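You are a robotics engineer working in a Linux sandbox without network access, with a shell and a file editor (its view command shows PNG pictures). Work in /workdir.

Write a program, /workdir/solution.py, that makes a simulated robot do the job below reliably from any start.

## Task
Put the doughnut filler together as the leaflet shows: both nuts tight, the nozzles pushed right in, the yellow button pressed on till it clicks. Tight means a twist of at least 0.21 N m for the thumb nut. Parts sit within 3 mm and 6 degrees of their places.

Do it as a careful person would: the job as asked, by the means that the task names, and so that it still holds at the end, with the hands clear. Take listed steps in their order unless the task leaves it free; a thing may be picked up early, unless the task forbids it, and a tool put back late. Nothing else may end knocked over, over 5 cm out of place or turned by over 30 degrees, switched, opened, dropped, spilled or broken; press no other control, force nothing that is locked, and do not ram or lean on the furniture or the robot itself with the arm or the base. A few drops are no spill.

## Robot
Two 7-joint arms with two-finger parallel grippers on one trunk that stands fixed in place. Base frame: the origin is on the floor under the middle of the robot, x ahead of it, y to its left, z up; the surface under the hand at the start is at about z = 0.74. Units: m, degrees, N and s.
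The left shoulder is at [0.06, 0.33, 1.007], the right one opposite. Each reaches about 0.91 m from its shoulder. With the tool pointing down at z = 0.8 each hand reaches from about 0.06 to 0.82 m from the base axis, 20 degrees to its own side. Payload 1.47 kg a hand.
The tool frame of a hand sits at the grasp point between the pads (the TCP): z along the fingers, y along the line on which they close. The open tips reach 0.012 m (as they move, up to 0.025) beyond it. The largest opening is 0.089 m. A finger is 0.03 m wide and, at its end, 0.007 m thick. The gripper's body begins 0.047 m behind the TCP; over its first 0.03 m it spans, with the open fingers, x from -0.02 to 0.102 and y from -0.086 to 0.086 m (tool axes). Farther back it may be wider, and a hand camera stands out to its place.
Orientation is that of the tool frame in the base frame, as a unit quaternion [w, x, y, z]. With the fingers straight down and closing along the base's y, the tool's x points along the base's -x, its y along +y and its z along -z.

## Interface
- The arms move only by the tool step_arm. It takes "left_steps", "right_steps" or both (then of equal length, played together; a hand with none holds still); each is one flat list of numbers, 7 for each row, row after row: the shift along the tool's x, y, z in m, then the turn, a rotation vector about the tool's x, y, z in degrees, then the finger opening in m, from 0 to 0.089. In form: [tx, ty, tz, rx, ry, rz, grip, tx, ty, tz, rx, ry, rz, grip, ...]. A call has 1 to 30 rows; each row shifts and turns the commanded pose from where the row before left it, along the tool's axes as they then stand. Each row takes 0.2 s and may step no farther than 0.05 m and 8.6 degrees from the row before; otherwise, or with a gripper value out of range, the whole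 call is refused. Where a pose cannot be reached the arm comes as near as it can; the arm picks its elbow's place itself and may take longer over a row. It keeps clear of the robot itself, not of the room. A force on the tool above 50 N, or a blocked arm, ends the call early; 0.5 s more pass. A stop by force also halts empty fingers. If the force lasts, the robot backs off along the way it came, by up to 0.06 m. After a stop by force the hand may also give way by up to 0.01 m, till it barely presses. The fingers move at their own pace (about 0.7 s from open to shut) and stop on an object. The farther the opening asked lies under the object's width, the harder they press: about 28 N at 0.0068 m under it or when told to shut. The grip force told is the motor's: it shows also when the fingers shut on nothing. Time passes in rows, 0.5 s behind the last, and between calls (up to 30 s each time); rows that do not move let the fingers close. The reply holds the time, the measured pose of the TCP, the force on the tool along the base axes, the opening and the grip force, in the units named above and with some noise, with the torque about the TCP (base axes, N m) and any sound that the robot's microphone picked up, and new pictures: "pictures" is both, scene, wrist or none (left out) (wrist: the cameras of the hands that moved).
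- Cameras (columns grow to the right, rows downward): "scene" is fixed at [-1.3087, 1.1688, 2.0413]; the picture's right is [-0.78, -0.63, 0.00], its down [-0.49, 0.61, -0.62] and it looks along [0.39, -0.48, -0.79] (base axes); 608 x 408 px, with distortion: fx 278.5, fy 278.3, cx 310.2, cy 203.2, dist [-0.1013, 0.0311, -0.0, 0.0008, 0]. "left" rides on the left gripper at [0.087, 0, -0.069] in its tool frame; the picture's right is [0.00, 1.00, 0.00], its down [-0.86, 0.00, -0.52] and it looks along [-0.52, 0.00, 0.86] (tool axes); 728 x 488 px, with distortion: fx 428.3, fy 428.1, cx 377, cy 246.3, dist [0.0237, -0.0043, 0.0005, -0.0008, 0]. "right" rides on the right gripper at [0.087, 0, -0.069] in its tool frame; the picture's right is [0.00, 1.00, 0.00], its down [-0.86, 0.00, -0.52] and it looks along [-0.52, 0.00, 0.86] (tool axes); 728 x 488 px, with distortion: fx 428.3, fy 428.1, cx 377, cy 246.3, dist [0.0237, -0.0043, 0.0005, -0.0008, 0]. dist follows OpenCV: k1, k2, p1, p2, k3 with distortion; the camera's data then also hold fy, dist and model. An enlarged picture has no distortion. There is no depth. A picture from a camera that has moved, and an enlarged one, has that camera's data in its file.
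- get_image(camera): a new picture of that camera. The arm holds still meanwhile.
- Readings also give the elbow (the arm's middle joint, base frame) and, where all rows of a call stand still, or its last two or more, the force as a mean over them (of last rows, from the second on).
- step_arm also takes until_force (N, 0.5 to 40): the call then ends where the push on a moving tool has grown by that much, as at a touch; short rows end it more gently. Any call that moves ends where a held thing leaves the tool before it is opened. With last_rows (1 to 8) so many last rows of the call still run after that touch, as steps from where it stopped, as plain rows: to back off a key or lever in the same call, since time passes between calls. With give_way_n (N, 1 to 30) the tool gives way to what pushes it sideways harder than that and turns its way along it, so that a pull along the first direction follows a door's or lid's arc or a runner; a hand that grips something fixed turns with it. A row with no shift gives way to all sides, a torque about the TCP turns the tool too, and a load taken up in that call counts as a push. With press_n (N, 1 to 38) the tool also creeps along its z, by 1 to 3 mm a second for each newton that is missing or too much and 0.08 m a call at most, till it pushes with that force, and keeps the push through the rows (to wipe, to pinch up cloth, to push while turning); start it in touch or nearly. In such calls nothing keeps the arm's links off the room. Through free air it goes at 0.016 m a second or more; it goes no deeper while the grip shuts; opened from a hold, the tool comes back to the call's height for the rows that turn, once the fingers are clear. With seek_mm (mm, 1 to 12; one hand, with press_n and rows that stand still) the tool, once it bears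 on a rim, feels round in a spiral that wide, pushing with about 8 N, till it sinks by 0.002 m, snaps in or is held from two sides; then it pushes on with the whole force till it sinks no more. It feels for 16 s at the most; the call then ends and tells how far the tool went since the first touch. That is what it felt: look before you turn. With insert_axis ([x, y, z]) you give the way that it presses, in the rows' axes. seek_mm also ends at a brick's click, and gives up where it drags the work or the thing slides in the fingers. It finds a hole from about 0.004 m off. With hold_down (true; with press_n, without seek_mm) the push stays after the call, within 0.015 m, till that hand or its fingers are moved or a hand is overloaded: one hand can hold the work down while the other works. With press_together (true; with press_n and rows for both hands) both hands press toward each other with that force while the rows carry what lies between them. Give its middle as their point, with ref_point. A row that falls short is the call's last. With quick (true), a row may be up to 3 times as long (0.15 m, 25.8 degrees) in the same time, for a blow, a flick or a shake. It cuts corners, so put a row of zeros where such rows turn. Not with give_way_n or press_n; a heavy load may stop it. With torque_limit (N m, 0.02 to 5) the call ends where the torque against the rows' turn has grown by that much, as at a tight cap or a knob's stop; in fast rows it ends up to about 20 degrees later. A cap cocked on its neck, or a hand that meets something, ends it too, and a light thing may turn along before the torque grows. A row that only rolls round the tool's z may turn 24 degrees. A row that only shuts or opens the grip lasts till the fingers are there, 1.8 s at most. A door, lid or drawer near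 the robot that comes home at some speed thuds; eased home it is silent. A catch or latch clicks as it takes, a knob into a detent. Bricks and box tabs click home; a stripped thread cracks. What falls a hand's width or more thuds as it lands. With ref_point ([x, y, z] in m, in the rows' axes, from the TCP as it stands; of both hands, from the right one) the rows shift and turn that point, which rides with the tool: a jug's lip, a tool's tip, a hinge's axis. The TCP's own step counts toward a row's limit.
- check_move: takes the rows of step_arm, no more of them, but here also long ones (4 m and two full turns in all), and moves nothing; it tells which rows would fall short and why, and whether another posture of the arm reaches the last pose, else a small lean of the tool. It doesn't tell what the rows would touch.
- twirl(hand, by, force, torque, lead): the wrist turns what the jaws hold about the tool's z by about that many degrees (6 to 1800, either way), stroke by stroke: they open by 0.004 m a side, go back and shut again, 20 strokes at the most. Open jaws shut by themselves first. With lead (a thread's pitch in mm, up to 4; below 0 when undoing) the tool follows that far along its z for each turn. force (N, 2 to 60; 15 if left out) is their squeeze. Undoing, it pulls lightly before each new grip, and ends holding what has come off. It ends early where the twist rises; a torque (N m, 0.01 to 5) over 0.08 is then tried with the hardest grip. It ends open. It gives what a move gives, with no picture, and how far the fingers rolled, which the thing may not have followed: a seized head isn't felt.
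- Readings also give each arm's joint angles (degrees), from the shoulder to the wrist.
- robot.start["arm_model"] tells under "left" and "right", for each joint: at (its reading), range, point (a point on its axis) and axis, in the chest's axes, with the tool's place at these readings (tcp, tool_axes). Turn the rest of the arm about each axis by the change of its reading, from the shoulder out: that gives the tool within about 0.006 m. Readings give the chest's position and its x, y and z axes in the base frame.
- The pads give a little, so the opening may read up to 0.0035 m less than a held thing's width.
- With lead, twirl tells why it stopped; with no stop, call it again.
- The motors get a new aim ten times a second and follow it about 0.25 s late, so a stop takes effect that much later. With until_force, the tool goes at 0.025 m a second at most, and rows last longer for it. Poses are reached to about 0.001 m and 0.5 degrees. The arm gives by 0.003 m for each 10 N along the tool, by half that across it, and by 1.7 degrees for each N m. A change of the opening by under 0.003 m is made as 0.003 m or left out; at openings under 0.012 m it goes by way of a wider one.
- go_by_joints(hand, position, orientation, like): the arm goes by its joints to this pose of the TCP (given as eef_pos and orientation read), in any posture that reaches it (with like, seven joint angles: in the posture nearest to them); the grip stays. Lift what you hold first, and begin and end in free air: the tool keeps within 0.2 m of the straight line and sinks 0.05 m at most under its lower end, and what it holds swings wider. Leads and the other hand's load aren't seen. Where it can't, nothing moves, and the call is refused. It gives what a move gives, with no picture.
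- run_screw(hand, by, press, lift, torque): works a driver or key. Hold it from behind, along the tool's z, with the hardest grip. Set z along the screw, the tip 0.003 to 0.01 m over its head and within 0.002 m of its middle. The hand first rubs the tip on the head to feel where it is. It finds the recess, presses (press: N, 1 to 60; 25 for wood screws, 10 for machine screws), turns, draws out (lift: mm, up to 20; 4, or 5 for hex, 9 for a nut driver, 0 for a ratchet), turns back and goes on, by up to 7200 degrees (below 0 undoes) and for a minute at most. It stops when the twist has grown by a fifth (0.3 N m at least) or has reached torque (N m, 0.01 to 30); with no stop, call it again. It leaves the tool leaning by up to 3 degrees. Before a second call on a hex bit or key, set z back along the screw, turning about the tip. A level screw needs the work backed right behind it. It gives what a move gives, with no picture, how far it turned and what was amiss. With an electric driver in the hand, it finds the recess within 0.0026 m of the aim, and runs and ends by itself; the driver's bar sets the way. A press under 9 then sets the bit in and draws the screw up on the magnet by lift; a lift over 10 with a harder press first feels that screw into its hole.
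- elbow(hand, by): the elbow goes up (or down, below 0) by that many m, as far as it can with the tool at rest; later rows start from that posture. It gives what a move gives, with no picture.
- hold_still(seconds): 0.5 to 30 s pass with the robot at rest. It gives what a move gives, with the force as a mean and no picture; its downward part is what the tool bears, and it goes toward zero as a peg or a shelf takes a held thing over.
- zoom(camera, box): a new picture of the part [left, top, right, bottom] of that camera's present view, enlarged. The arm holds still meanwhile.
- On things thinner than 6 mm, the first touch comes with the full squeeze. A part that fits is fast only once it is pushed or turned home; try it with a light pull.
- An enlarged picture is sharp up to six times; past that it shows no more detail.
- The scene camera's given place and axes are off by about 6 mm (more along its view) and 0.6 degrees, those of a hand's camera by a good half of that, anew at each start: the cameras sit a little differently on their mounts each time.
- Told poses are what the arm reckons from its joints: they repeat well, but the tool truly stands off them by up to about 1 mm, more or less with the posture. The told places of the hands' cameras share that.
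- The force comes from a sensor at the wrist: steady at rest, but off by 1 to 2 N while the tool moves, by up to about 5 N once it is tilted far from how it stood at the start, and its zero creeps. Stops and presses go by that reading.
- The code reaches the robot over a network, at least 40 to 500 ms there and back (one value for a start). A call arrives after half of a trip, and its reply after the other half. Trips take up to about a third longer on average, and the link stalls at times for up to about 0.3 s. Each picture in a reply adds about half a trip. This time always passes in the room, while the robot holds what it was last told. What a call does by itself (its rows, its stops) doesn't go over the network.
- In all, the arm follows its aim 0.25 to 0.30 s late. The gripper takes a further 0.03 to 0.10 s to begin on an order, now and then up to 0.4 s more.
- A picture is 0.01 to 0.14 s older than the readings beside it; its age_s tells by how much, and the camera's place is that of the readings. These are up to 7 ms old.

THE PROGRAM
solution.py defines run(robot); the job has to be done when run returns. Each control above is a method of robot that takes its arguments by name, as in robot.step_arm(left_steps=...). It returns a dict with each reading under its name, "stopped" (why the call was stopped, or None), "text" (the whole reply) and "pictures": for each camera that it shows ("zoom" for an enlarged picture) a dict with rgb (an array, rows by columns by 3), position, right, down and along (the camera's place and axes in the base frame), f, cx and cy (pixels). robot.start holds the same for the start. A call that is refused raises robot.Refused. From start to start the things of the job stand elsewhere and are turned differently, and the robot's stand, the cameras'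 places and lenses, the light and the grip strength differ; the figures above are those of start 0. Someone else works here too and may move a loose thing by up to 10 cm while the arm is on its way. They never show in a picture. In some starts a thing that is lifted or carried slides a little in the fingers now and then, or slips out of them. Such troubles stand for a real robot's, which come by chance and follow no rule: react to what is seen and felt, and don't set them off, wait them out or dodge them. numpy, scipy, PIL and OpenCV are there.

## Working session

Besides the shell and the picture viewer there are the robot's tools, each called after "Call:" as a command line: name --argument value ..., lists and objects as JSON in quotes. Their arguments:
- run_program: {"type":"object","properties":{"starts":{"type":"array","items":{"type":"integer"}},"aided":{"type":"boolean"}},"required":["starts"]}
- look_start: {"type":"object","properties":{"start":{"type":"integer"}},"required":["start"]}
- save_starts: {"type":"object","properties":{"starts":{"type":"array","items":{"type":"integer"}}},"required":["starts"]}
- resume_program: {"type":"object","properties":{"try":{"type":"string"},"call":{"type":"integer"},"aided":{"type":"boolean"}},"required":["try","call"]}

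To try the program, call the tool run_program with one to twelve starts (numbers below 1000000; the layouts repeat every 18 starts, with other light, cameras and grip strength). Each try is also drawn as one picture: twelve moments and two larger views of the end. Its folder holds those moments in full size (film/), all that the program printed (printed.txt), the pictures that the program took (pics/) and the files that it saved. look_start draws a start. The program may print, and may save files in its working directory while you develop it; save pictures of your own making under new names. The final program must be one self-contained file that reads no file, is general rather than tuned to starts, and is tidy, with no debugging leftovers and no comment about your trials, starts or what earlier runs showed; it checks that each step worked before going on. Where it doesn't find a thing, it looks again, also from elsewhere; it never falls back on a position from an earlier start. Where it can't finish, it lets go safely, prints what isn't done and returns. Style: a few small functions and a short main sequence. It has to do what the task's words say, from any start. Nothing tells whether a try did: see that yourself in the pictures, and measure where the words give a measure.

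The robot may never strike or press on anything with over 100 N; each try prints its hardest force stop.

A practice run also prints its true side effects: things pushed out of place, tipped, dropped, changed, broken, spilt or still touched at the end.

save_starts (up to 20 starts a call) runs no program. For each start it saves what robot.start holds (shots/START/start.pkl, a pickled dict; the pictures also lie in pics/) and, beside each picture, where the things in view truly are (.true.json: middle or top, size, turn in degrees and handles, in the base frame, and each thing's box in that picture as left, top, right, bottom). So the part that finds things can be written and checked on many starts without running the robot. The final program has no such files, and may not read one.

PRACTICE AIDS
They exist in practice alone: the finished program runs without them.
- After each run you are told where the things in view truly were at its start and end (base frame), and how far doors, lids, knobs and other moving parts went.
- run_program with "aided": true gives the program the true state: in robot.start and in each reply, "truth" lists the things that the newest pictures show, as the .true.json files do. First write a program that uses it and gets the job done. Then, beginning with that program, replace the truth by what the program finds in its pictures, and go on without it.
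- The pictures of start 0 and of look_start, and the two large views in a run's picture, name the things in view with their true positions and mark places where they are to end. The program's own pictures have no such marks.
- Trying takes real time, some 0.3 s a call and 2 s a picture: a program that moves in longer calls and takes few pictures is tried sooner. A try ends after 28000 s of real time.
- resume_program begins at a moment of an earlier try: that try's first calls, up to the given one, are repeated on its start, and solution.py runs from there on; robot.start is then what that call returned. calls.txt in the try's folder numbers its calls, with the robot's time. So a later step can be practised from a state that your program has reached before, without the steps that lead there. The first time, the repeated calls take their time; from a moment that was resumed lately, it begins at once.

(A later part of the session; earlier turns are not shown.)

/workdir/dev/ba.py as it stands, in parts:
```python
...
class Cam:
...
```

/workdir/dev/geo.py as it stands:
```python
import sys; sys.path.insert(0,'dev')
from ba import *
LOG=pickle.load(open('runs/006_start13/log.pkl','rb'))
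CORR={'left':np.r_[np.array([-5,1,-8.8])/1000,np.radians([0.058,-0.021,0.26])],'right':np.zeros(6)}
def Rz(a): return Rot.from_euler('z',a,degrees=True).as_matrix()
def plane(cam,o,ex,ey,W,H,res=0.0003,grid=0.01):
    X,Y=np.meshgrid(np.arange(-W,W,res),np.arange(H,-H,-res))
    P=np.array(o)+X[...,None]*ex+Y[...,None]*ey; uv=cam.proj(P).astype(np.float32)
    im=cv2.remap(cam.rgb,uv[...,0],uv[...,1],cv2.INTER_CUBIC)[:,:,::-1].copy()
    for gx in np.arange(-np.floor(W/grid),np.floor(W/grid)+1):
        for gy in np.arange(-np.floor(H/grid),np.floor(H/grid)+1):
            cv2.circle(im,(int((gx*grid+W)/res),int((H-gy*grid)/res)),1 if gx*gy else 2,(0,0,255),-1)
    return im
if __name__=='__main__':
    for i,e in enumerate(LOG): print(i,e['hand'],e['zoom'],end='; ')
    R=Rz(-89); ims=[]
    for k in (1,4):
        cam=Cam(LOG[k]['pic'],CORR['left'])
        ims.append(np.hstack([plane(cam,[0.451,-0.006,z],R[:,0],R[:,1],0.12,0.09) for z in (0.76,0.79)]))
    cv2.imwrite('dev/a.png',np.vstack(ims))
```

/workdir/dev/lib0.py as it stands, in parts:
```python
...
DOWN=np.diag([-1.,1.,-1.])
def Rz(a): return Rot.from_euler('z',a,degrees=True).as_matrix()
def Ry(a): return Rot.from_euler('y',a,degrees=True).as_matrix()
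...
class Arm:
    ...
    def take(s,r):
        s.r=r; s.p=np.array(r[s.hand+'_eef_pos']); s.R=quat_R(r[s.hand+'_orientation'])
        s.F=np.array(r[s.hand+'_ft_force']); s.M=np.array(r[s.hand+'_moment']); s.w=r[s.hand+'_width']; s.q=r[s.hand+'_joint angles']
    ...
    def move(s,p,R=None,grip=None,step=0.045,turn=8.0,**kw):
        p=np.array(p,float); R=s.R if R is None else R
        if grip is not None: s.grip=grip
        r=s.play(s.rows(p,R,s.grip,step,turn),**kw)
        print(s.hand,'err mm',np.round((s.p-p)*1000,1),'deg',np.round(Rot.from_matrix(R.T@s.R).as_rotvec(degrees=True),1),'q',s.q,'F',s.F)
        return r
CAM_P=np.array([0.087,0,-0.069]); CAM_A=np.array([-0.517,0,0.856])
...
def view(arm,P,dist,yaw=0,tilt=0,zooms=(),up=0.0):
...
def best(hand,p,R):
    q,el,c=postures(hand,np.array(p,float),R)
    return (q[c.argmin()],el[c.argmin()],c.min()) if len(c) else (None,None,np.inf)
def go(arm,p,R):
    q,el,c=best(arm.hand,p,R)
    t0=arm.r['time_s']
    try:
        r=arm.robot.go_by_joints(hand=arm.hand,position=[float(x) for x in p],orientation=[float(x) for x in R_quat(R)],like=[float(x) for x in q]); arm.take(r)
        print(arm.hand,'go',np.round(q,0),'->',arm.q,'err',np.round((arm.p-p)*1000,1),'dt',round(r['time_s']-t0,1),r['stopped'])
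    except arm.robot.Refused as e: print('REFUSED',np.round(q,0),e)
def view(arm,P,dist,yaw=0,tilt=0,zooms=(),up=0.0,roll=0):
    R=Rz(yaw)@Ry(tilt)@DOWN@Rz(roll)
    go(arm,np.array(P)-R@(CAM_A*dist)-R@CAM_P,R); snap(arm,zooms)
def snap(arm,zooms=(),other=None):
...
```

View /workdir/dev/a.png

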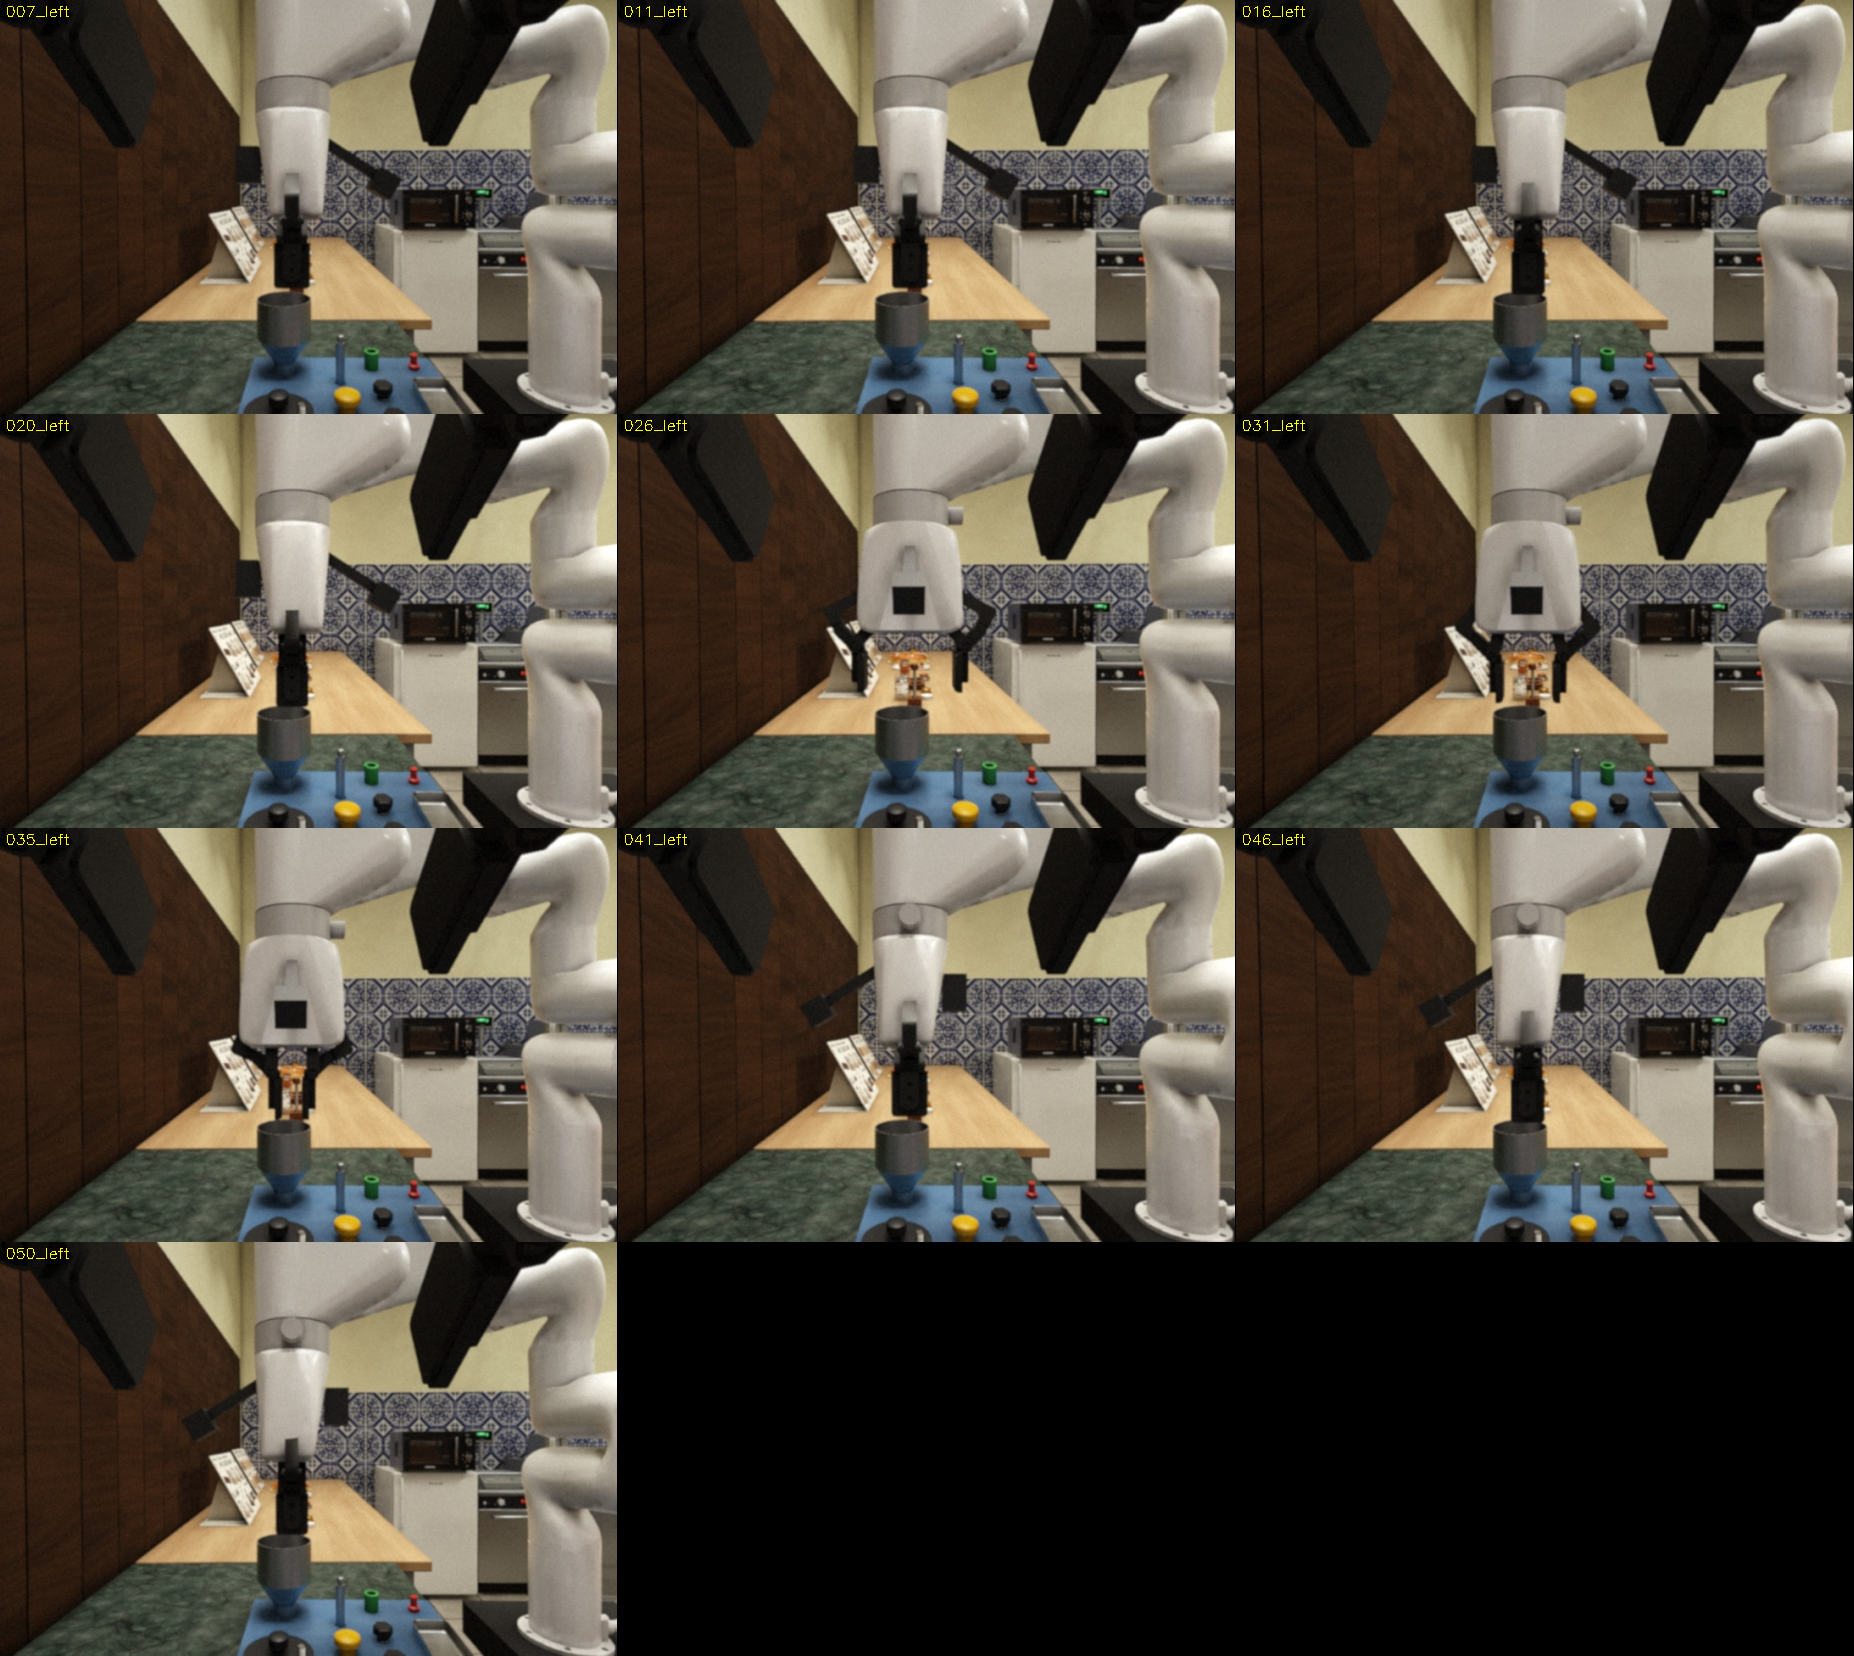

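```bash
cd /workdir; cat >> dev/geo.py <<'E'
def load(f):
    import json
    d=json.load(open(f[:-4]+'.json')); d={k:(np.array(v) if isinstance(v,list) else v) for k,v in d.items()}; d['rgb']=cv2.imread(f)[:,:,::-1].copy(); return d
E
python3 - <<'E'
import sys; sys.path.insert(0,'dev')
from geo import *
ims=[]
for n in ['007','026','031','035']:
    c=Cam(load(f'runs/007_start13/pics/{n}_left.png'),CORR['left'])
    c.rgb=(255*(c.rgb/255.)**0.6).astype(np.uint8)
    ims.append(plane(c,[0.5,-0.1,1.06],np.array([-1,0,0]),np.array([0,0,1]),0.12,0.10))
cv2.imwrite('dev/a.png',np.vstack([np.hstack(ims[:2]),np.hstack(ims[2:])]))
E
```

```text
(no output)
```

View /workdir/dev/a.png

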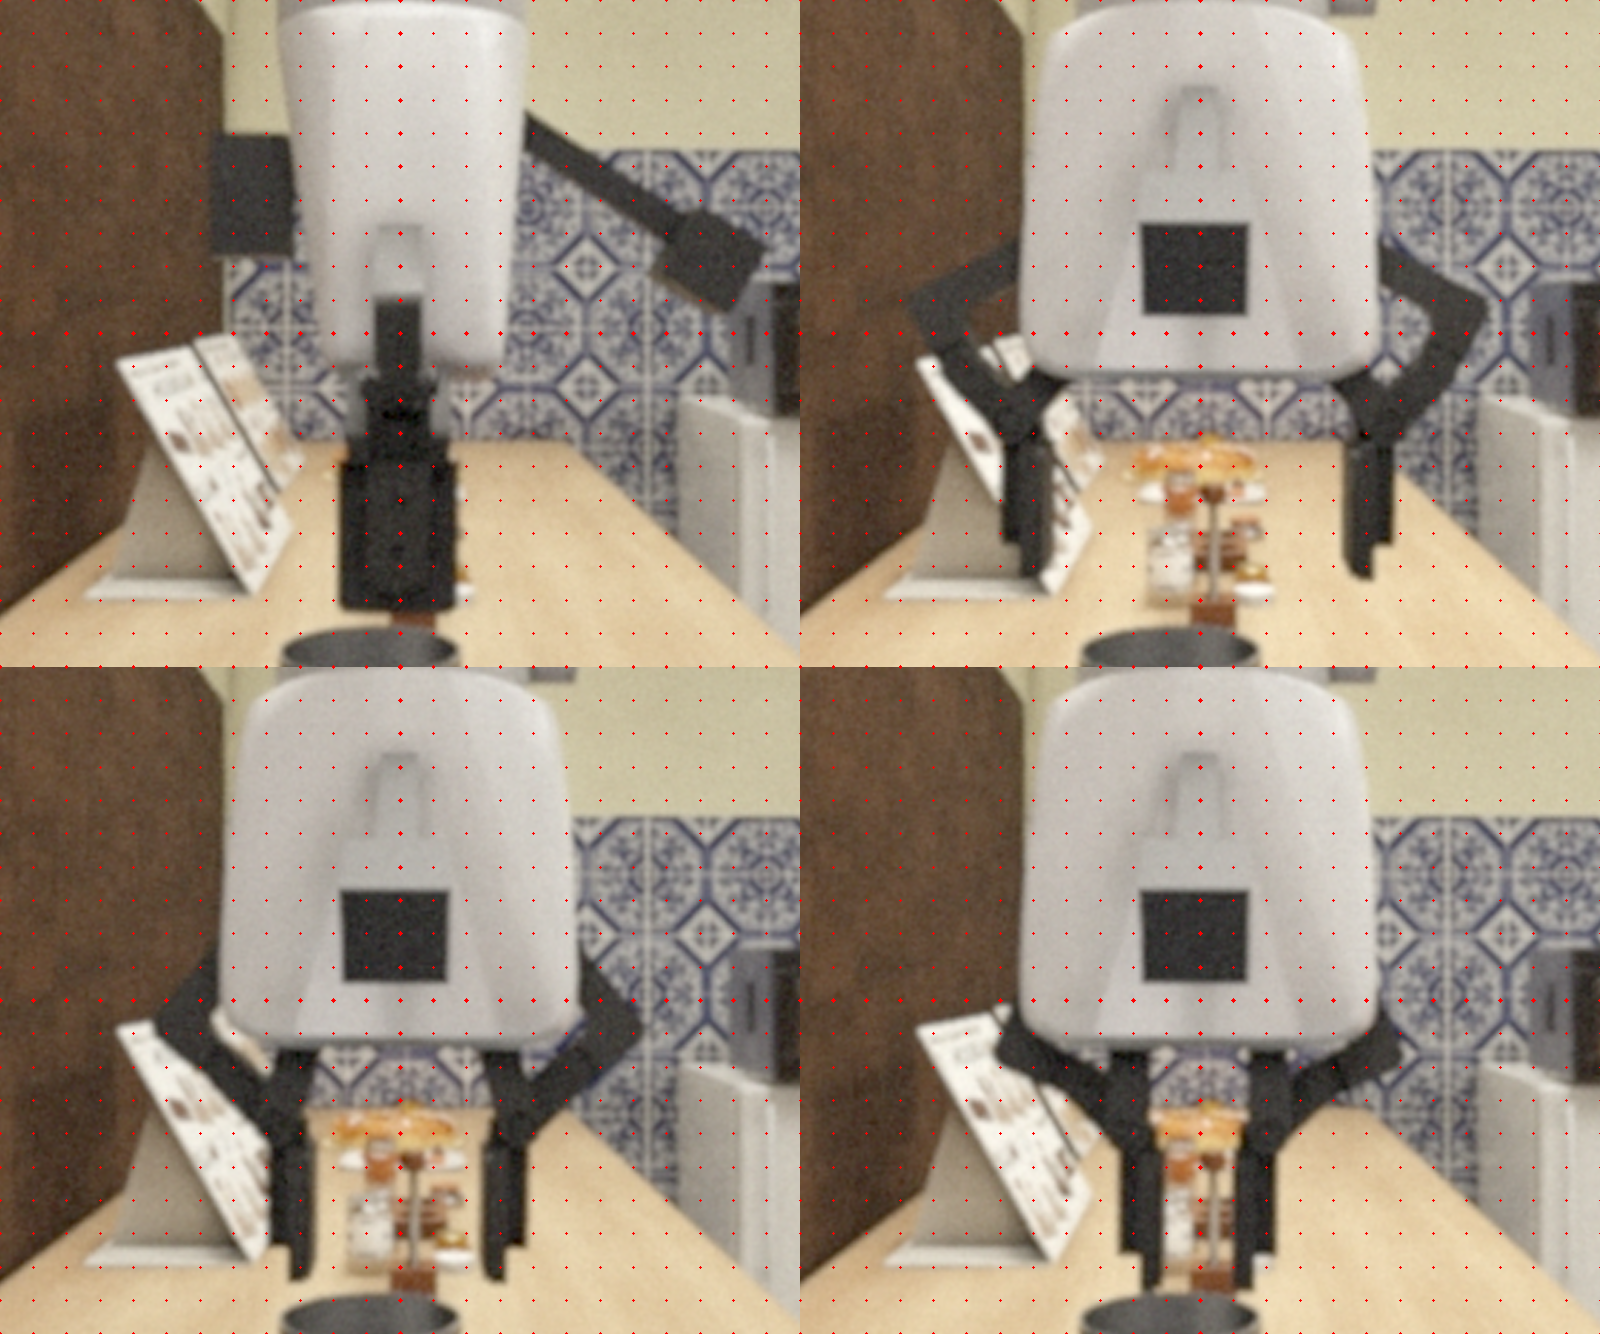

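```bash
cd /workdir; cat dev/lib0.py > solution.py; cat >> solution.py <<'E'
def show(a,tag): 
    r=a.robot.hold_still(seconds=0.5); a.take(r); print(tag,np.round(a.p,4),'F',r[a.hand+'_mean force'],'M',a.M,'w',a.w,r[a.hand+'_grasp_force'])
def run(robot):
    L=Arm(robot,'left'); Rr=Arm(robot,'right')
    go(Rr,[0.3,-0.5,1.1],Rz(0)@DOWN)
    P=np.array([0.491,-0.005,0.797]); R=Rz(91)@DOWN
    go(L,P+[0,0,0.15],R); show(L,'free')
    L.move(P+[0,0,0.0],R,grip=0.075,until_force=8); show(L,'down')
    L.move(L.p,grip=0.0); show(L,'grip'); print(L.r['text'])
    for i in range(4):
        L.move(L.p+[0,0,0.002]); show(L,'lift')
    L.move(P); show(L,'back')
    for i in range(6):
        L.move(P+[-0.015*(i+1),0,0.002],R,step=0.005); show(L,'drag')
    for i in range(4):
        L.move(L.p,Rz(10*(i+1))@R,turn=3); show(L,'turn')
    L.move(L.p,grip=0.08); L.move(L.p+[0,0,0.15])
    # board
    go(L,[0.70,0.33,0.95],Rz(90)@DOWN) if 0 else None
    go(Rr,[0.42,-0.49,0.90],Rz(0)@DOWN); Rr.move([0.42,-0.49,0.772],grip=0.02,until_force=8); show(Rr,'beside board')
    r=Rr.move([0.42,-0.425,0.772],until_force=25); print(r['text']); show(Rr,'pushed')
    Rr.move([0.42,-0.46,0.772]);Rr.move([0.42,-0.46,1.0])
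    view(L,[0.45,0,0.85],0.30,-30,-50,zooms=[([0.49,0.07,0.85],0.025),([0.41,0.06,0.77],0.025)]) if 0 else None
E
```

```text
(no output)
```

Call:
run_program --starts '[13]'

```text
start 13: the program ran to its end; ended at 75 s after 46 calls; force stops 0; side effects: none; picture: runs/008_start13/film.png
truly, at the start (base frame, m): doughnut filler base middle [0.451, -0.006, 0.804], turned -89.0 degrees; drip pan middle [0.289, -0.245, 0.772], turned -91.0 degrees; pump block middle [0.56, 0.329, 0.783], turned -91.0 degrees; green sleeve middle [0.364, -0.376, 0.778], turned -91.0 degrees; gasket middle [0.372, 0.332, 0.771], turned -91.0 degrees; head plate middle [0.464, 0.331, 0.782], turned -91.0 degrees; custard hopper middle [0.519, -0.37, 0.817], turned -91.0 degrees; hopper lid middle [0.522, -0.23, 0.78], turned -91.0 degrees; plunger middle [0.425, -0.328, 0.792], turned -91.0 degrees; filling nozzle middle [0.641, 0.398, 0.779], turned -1.0 degrees; filling nozzle middle [0.639, 0.27, 0.779], turned -1.0 degrees; thumb nut middle [0.367, -0.206, 0.77], turned -91.0 degrees; thumb nut middle [0.366, -0.281, 0.77], turned -91.0 degrees; plunger button middle [0.425, -0.248, 0.776], turned -91.0 degrees; drying board middle [0.415, -0.298, 0.751], turned -91.0 degrees; drying board middle [0.5, 0.33, 0.761], turned -91.0 degrees
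truly, at the end (base frame, m): doughnut filler base middle [0.349, -0.013, 0.804], turned -70.0 degrees; drip pan middle [0.288, -0.239, 0.772], turned -91.0 degrees; pump block middle [0.56, 0.329, 0.783], turned -91.0 degrees; green sleeve middle [0.364, -0.37, 0.778], turned -91.0 degrees; gasket middle [0.372, 0.332, 0.771], turned -91.0 degrees; head plate middle [0.464, 0.331, 0.782], turned -91.0 degrees; custard hopper middle [0.519, -0.362, 0.817], turned -91.0 degrees; hopper lid middle [0.522, -0.222, 0.78], turned -91.0 degrees; plunger middle [0.425, -0.321, 0.792], turned -91.0 degrees; filling nozzle middle [0.641, 0.398, 0.779], turned -1.0 degrees; filling nozzle middle [0.639, 0.27, 0.779], turned -1.0 degrees; thumb nut middle [0.366, -0.275, 0.77], turned -91.0 degrees; plunger button middle [0.424, -0.241, 0.776], turned -91.0 degrees; drying board middle [0.415, -0.29, 0.751], turned -91.0 degrees; drying board middle [0.5, 0.33, 0.761], turned -91.0 degrees
37.4, -36.2] F [11.   1.3  3.9]
turn [ 0.398  -0.0069  0.8007] F [11.06, 1.33, 4.13] M [ 0.12 -0.18 -1.2 ] w 0.0584 28.5
left err mm [-4.1 -0.3 -2.7] deg [-0.5 -0.8  1.3] q [43.8, 16.6, 1.4, 126.4, -0.5, 37.8, -24.7] F [5.8 2.9 3.4]
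turn [ 0.3938 -0.0073  0.7979] F [4.76, 2.69, 3.48] M [ 0.15 -0.36 -1.54] w 0.0636 28.1
left err mm [-2.8  1.2 -3. ] deg [-0.4 -0.2  0.3] q [45.2, 16.3, 0.1, 127.6, 0.5, 36.4, -14.4] F [1.7 3.8 1.9]
turn [ 0.3907 -0.0061  0.7948] F [1.95, 3.66, 1.79] M [ 0.41 -0.29 -1.27] w 0.068 27.7
left err mm [-1.6  0.7 -1.7] deg [-0.5 -0.2  0.6] q [46.5, 16.3, -1.1, 128.1, 1.1, 35.9, -5.0] F [-0.1  4.4  0.2]
turn [ 0.3891 -0.0054  0.7932] F [0.11, 4.54, -0.02] M [ 0.7  -0.45 -1.41] w 0.0712 27.7
left err mm [-2.6  0.4 -2.4] deg [-0.3 -0.3 -3.1] q [47.0, 16.4, -1.4, 128.3, 1.7, 35.8, -2.1] F [ 0.   0.1 -0.1]
left err mm [-0.4 -0.3 -0.6] deg [-0.  -0.1 -0. ] q [46.1, 1.6, -0.6, 119.5, 0.8, 59.5, -1.2] F [-0.4 -0.3  0. ]
right go [-24.  -9.   0. 139.   0.  51. 156.] -> [-24.8, -9.3, 0.8, 138.8, 0.1, 50.6, 155.9] err [0.  0.1 0.3] dt 54.2 None
right err mm [ 0.3 -0.7 -0.3] deg [-0.   0.   0.1] q [-24.4, 8.4, 0.4, 144.8, -0.2, 26.9, 156.2] F [-0.2 -0.5 -0.1]
beside board [ 0.4202 -0.4906  0.7719] F [-0.14, -0.24, -0.01] M [ 0.05 -0.05  0.01] w 0.0196 0.0
right err mm [ 0.5 -1.5  0. ] deg [0.2 0.  0.3] q [-18.4, 5.2, 3.3, 149.2, -1.2, 25.6, 166.3] F [ 0.  -5.5  0.3]
time_s: 70.7
left_eef_pos: [0.3863, -0.0056, 0.9405]
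left_orientation: [0.004, 0.919, -0.393, -0.007]
left_ft_force: [-0.1, -0.1, 0.4]
left_moment: [0.01, -0.03, 0.0]
left_width: 0.08
left_grasp_force: 0.0
left_joint angles: [46.1, 1.7, -0.6, 119.3, 0.8, 59.6, -1.2]
left_elbow: [0.103, 0.2861, 1.2981]
right_eef_pos: [0.4205, -0.4265, 0.772]
right_orientation: [0.0, 0.003, 1.0, -0.002]
right_ft_force: [0.0, -5.5, 0.3]
right_moment: [-0.01, -0.02, -0.04]
right_width: 0.0204
right_grasp_force: 0.0
right_joint angles: [-18.4, 5.2, 3.3, 149.2, -1.2, 25.6, 166.3]
right_elbow: [0.1361, -0.3519, 1.2938]
right joints allow a turn about the tool's z of: [10.0, -360.0]
chest position: [0.0001, 0.0, 1.0071]
chest axes: [[1.0, 0.0, 0.0], [0.0, 1.0, 0.0001], [0.0, -0.0001, 1.0]]
pushed [ 0.4205 -0.4261  0.7718] F [0.37, -5.31, -0.01] M [-0.04  0.02 -0.05] w 0.0204 0.1
right err mm [-0.5  1.5 -0.6] deg [-0.2  0.1 -0.3] q [-21.0, 6.7, 1.3, 147.2, -0.3, 26.2, 160.5] F [-0.3 -0.1 -0.1]
right err mm [-0.6 -0.1  0.4] deg [ 0.  -0.2  0. ] q [-21.0, -18.1, 1.0, 129.8, 0.3, 68.2, 159.7] F [ 0.1 -0.5 -0.1]
```

```bash
cd /workdir; grep -E "^(free|down|grip|lift|back|drag|turn)" runs/008_start13/printed.txt
```

```text
free [ 0.4911 -0.005   0.9469] F [0.03, -0.08, 0.04] M [ 0.   -0.02  0.  ] w 0.0888 0.1
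down [ 0.4912 -0.0051  0.797 ] F [-0.02, -0.18, 0.52] M [ 0.01 -0.01  0.01] w 0.0748 0.1
grip [ 0.4903 -0.005   0.7968] F [-2.9, 0.78, 0.76] M [ 0.03 -0.38  0.24] w 0.056 27.6
lift [ 0.4903 -0.0049  0.7972] F [-2.7, 0.14, -3.58] M [ 0.01  0.82 -0.19] w 0.056 27.6
lift [ 0.4903 -0.0049  0.7975] F [-2.19, -0.81, -10.11] M [-0.38 -0.07 -0.22] w 0.056 28.1
lift [ 0.49   -0.0049  0.7977] F [-2.03, -1.27, -13.32] M [0.38 0.17 0.16] w 0.056 27.9
lift [ 0.49   -0.0048  0.798 ] F [-0.76, -2.36, -16.99] M [-0.28 -0.45  0.04] w 0.056 27.5
back [ 0.4902 -0.005   0.7981] F [-3.41, -1.05, -14.12] M [ 0.04  0.1  -0.04] w 0.056 27.8
drag [ 0.4822 -0.002   0.7997] F [5.83, 0.43, -15.97] M [ 0.18  0.26 -0.02] w 0.056 28.3
drag [ 0.4628 -0.0044  0.8022] F [7.49, 1.51, -12.33] M [-0.12  0.29 -0.21] w 0.056 28.3
drag [ 0.4487 -0.0061  0.803 ] F [9.73, 1.12, -7.93] M [0.34 0.12 0.07] w 0.056 28.0
drag [ 0.4348 -0.0059  0.8033] F [13.59, 1.4, -3.12] M [0.32 0.14 0.06] w 0.056 27.6
drag [ 0.4177 -0.0062  0.8027] F [14.2, 1.45, 0.73] M [-0.34 -0.33  0.02] w 0.056 28.2
drag [ 0.4027 -0.006   0.8015] F [17.17, 0.63, 3.2] M [ 0.31 -0.43  0.22] w 0.056 28.3
turn [ 0.398  -0.0069  0.8007] F [11.06, 1.33, 4.13] M [ 0.12 -0.18 -1.2 ] w 0.0584 28.5
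turn [ 0.3938 -0.0073  0.7979] F [4.76, 2.69, 3.48] M [ 0.15 -0.36 -1.54] w 0.0636 28.1
turn [ 0.3907 -0.0061  0.7948] F [1.95, 3.66, 1.79] M [ 0.41 -0.29 -1.27] w 0.068 27.7
turn [ 0.3891 -0.0054  0.7932] F [0.11, 4.54, -0.02] M [ 0.7  -0.45 -1.41] w 0.0712 27.7
```

```bash
cd /workdir; cat > dev/calv.py <<'E'
VIEWS=[(0.52,0.36,-55,12),(0.55,0.10,-75,22),(0.58,0.30,-160,28),(0.55,0.33,110,25),(0.58,0.55,65,15),(0.60,0.30,30,0)]
def calviews(a):
    s=1 if a.hand=='left' else -1
    for x,y,yaw,tilt in VIEWS:
        R=Rz(yaw*s)@Ry(tilt)@DOWN; ax=R@CAM_A
        p=np.array([x,y*s,0.74])-ax*(0.41/-ax[2])-R@CAM_P
        if not np.isfinite(best(a.hand,p,R)[2]): print('unreach',x,y,yaw,p); continue
        go(a,p,R); snap(a)
    go(a,[0.25,0.6*s,1.1],Rz(90*s)@DOWN)
E
python3 - <<'E'
import sys; sys.path.insert(0,'dev')
from lib0 import *
exec(open('dev/calv.py').read())
for x,y,yaw,tilt in VIEWS:
    R=Rz(yaw)@Ry(tilt)@DOWN; ax=R@CAM_A
    p=np.array([x,y,0.74])-ax*(0.41/-ax[2])-R@CAM_P
    print(np.round(p,3),best('left',p,R))
print(best('left',[0.25,0.6,1.1],Rz(90)@DOWN))
for hand,P,d,yaw,tilt in [('right',[0.33,-0.33,0.78],0.25,100,-42),('right',[0.47,-0.30,0.81],0.30,70,-45),('right',[0.40,-0.27,0.78],0.25,-100,-40),('right',[0.45,-0.0,0.79],0.25,60,-30),('left',[0.70,0.25,0.85],0.40,-60,-35),('left',[0.55,0.33,0.78],0.3,-100,-35)]:
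    R=Rz(yaw)@Ry(tilt)@DOWN; p=np.array(P)-R@(CAM_A*d)-R@CAM_P; print(np.round(p,3),best(hand,p,R))
E
```

```text
[0.479 0.419 1.064] (array([-11.63578537,  -5.50678652,   5.25623795, 106.55978914,
       -10.05891388,  84.80452946, 120.        ]), array([0.08439906, 0.33011385, 1.30366466]), np.float64(0.03578049605687854))
[0.547 0.111 1.053] (array([ 35.32582122,  26.46864304,  -5.57634525,  67.16723446,
       -13.1760949 , 102.01748432, 134.        ]), array([0.20765942, 0.23160418, 1.24599835]), np.float64(0.05686252867884069))
[0.559 0.292 1.048] (array([  0.59947985, -13.40284635,   7.37812879, 126.86455468,
       -16.51890311,  42.5903995 ,  38.        ]), array([0.04266139, 0.32343915, 1.3040885 ]), np.float64(0.0909197067937121))
[0.548 0.335 1.051] (array([-15.55980983,  -2.70257491,   3.95037185, 109.95228143,
        26.46078132,  70.89452357, -90.        ]), array([0.09806082, 0.33684355, 1.30214368]), np.float64(0.19882732935573771))
[0.558 0.503 1.061] (array([ -26.22024979,   20.3902354 ,    3.13002272,   74.09167752,
          8.91012625,   96.7400727 , -138.        ]), array([0.19692797, 0.39424163, 1.26337667]), np.float64(0.02477427556097164))
[0.461 0.22  1.081] (array([  13.08679478,  -12.20347772,    2.02606345,  111.10388605,
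          0.43341976,   81.09244186, -135.        ]), array([0.04920247, 0.33060446, 1.30446983]), np.float64(0.0011924404935295626))
(array([-5.52249345e+01, -2.82323661e+01,  2.63731117e-01,  1.21636985e+02,
        1.24977888e-01,  8.65951367e+01, -1.45000000e+02]), array([0.0075265 , 0.25400669, 1.28997844]), np.float64(2.3659326246745156e-05))
[ 0.352 -0.456  0.859] (array([-48.89191475,   6.56612262,   7.88813505, 131.64303215,
        24.7284281 ,  77.80949241,  26.        ]), array([ 0.12142429, -0.38943334,  1.29213152]), np.float64(0.18714384192330483))
[ 0.408 -0.47   0.895] (array([-40.61062204,   1.52289351,  -3.84984516, 133.84564663,
        42.47821243,  72.74293065,  42.        ]), array([ 0.1033684 , -0.37182844,  1.2985044 ]), np.float64(0.505338844098358))
[ 0.422 -0.146  0.864] (array([ 46.58642356,  19.50877851,  -6.51122231, 112.39463191,
       -22.60824468,  81.32149841, -30.        ]), array([ 0.16536176, -0.22729844,  1.26575962]), np.float64(0.1537579842584782))
[ 0.395 -0.094  0.894] (array([ 57.94366448, -19.82664595, -25.59485543, 158.95121771,
        23.50977634,  13.3863962 , 130.        ]), array([ 0.05011732, -0.38851327,  1.29869124]), np.float64(0.3355017243909402))
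[0.573 0.471 1.005] (array([-37.0280586 ,   8.82848091,   8.62635783, 105.71857701,
        36.42247842,  69.01956582,  77.        ]), array([0.14159026, 0.38168177, 1.2885622 ]), np.float64(0.3891697176561088))
[0.578 0.491 0.895] (array([-36.14640771,  35.40479301,  10.09030741,  82.53159236,
        21.62308017,  85.1081921 ,  47.        ]), array([0.2365205 , 0.44754955, 1.21587285]), np.float64(0.15815886100202975))
```

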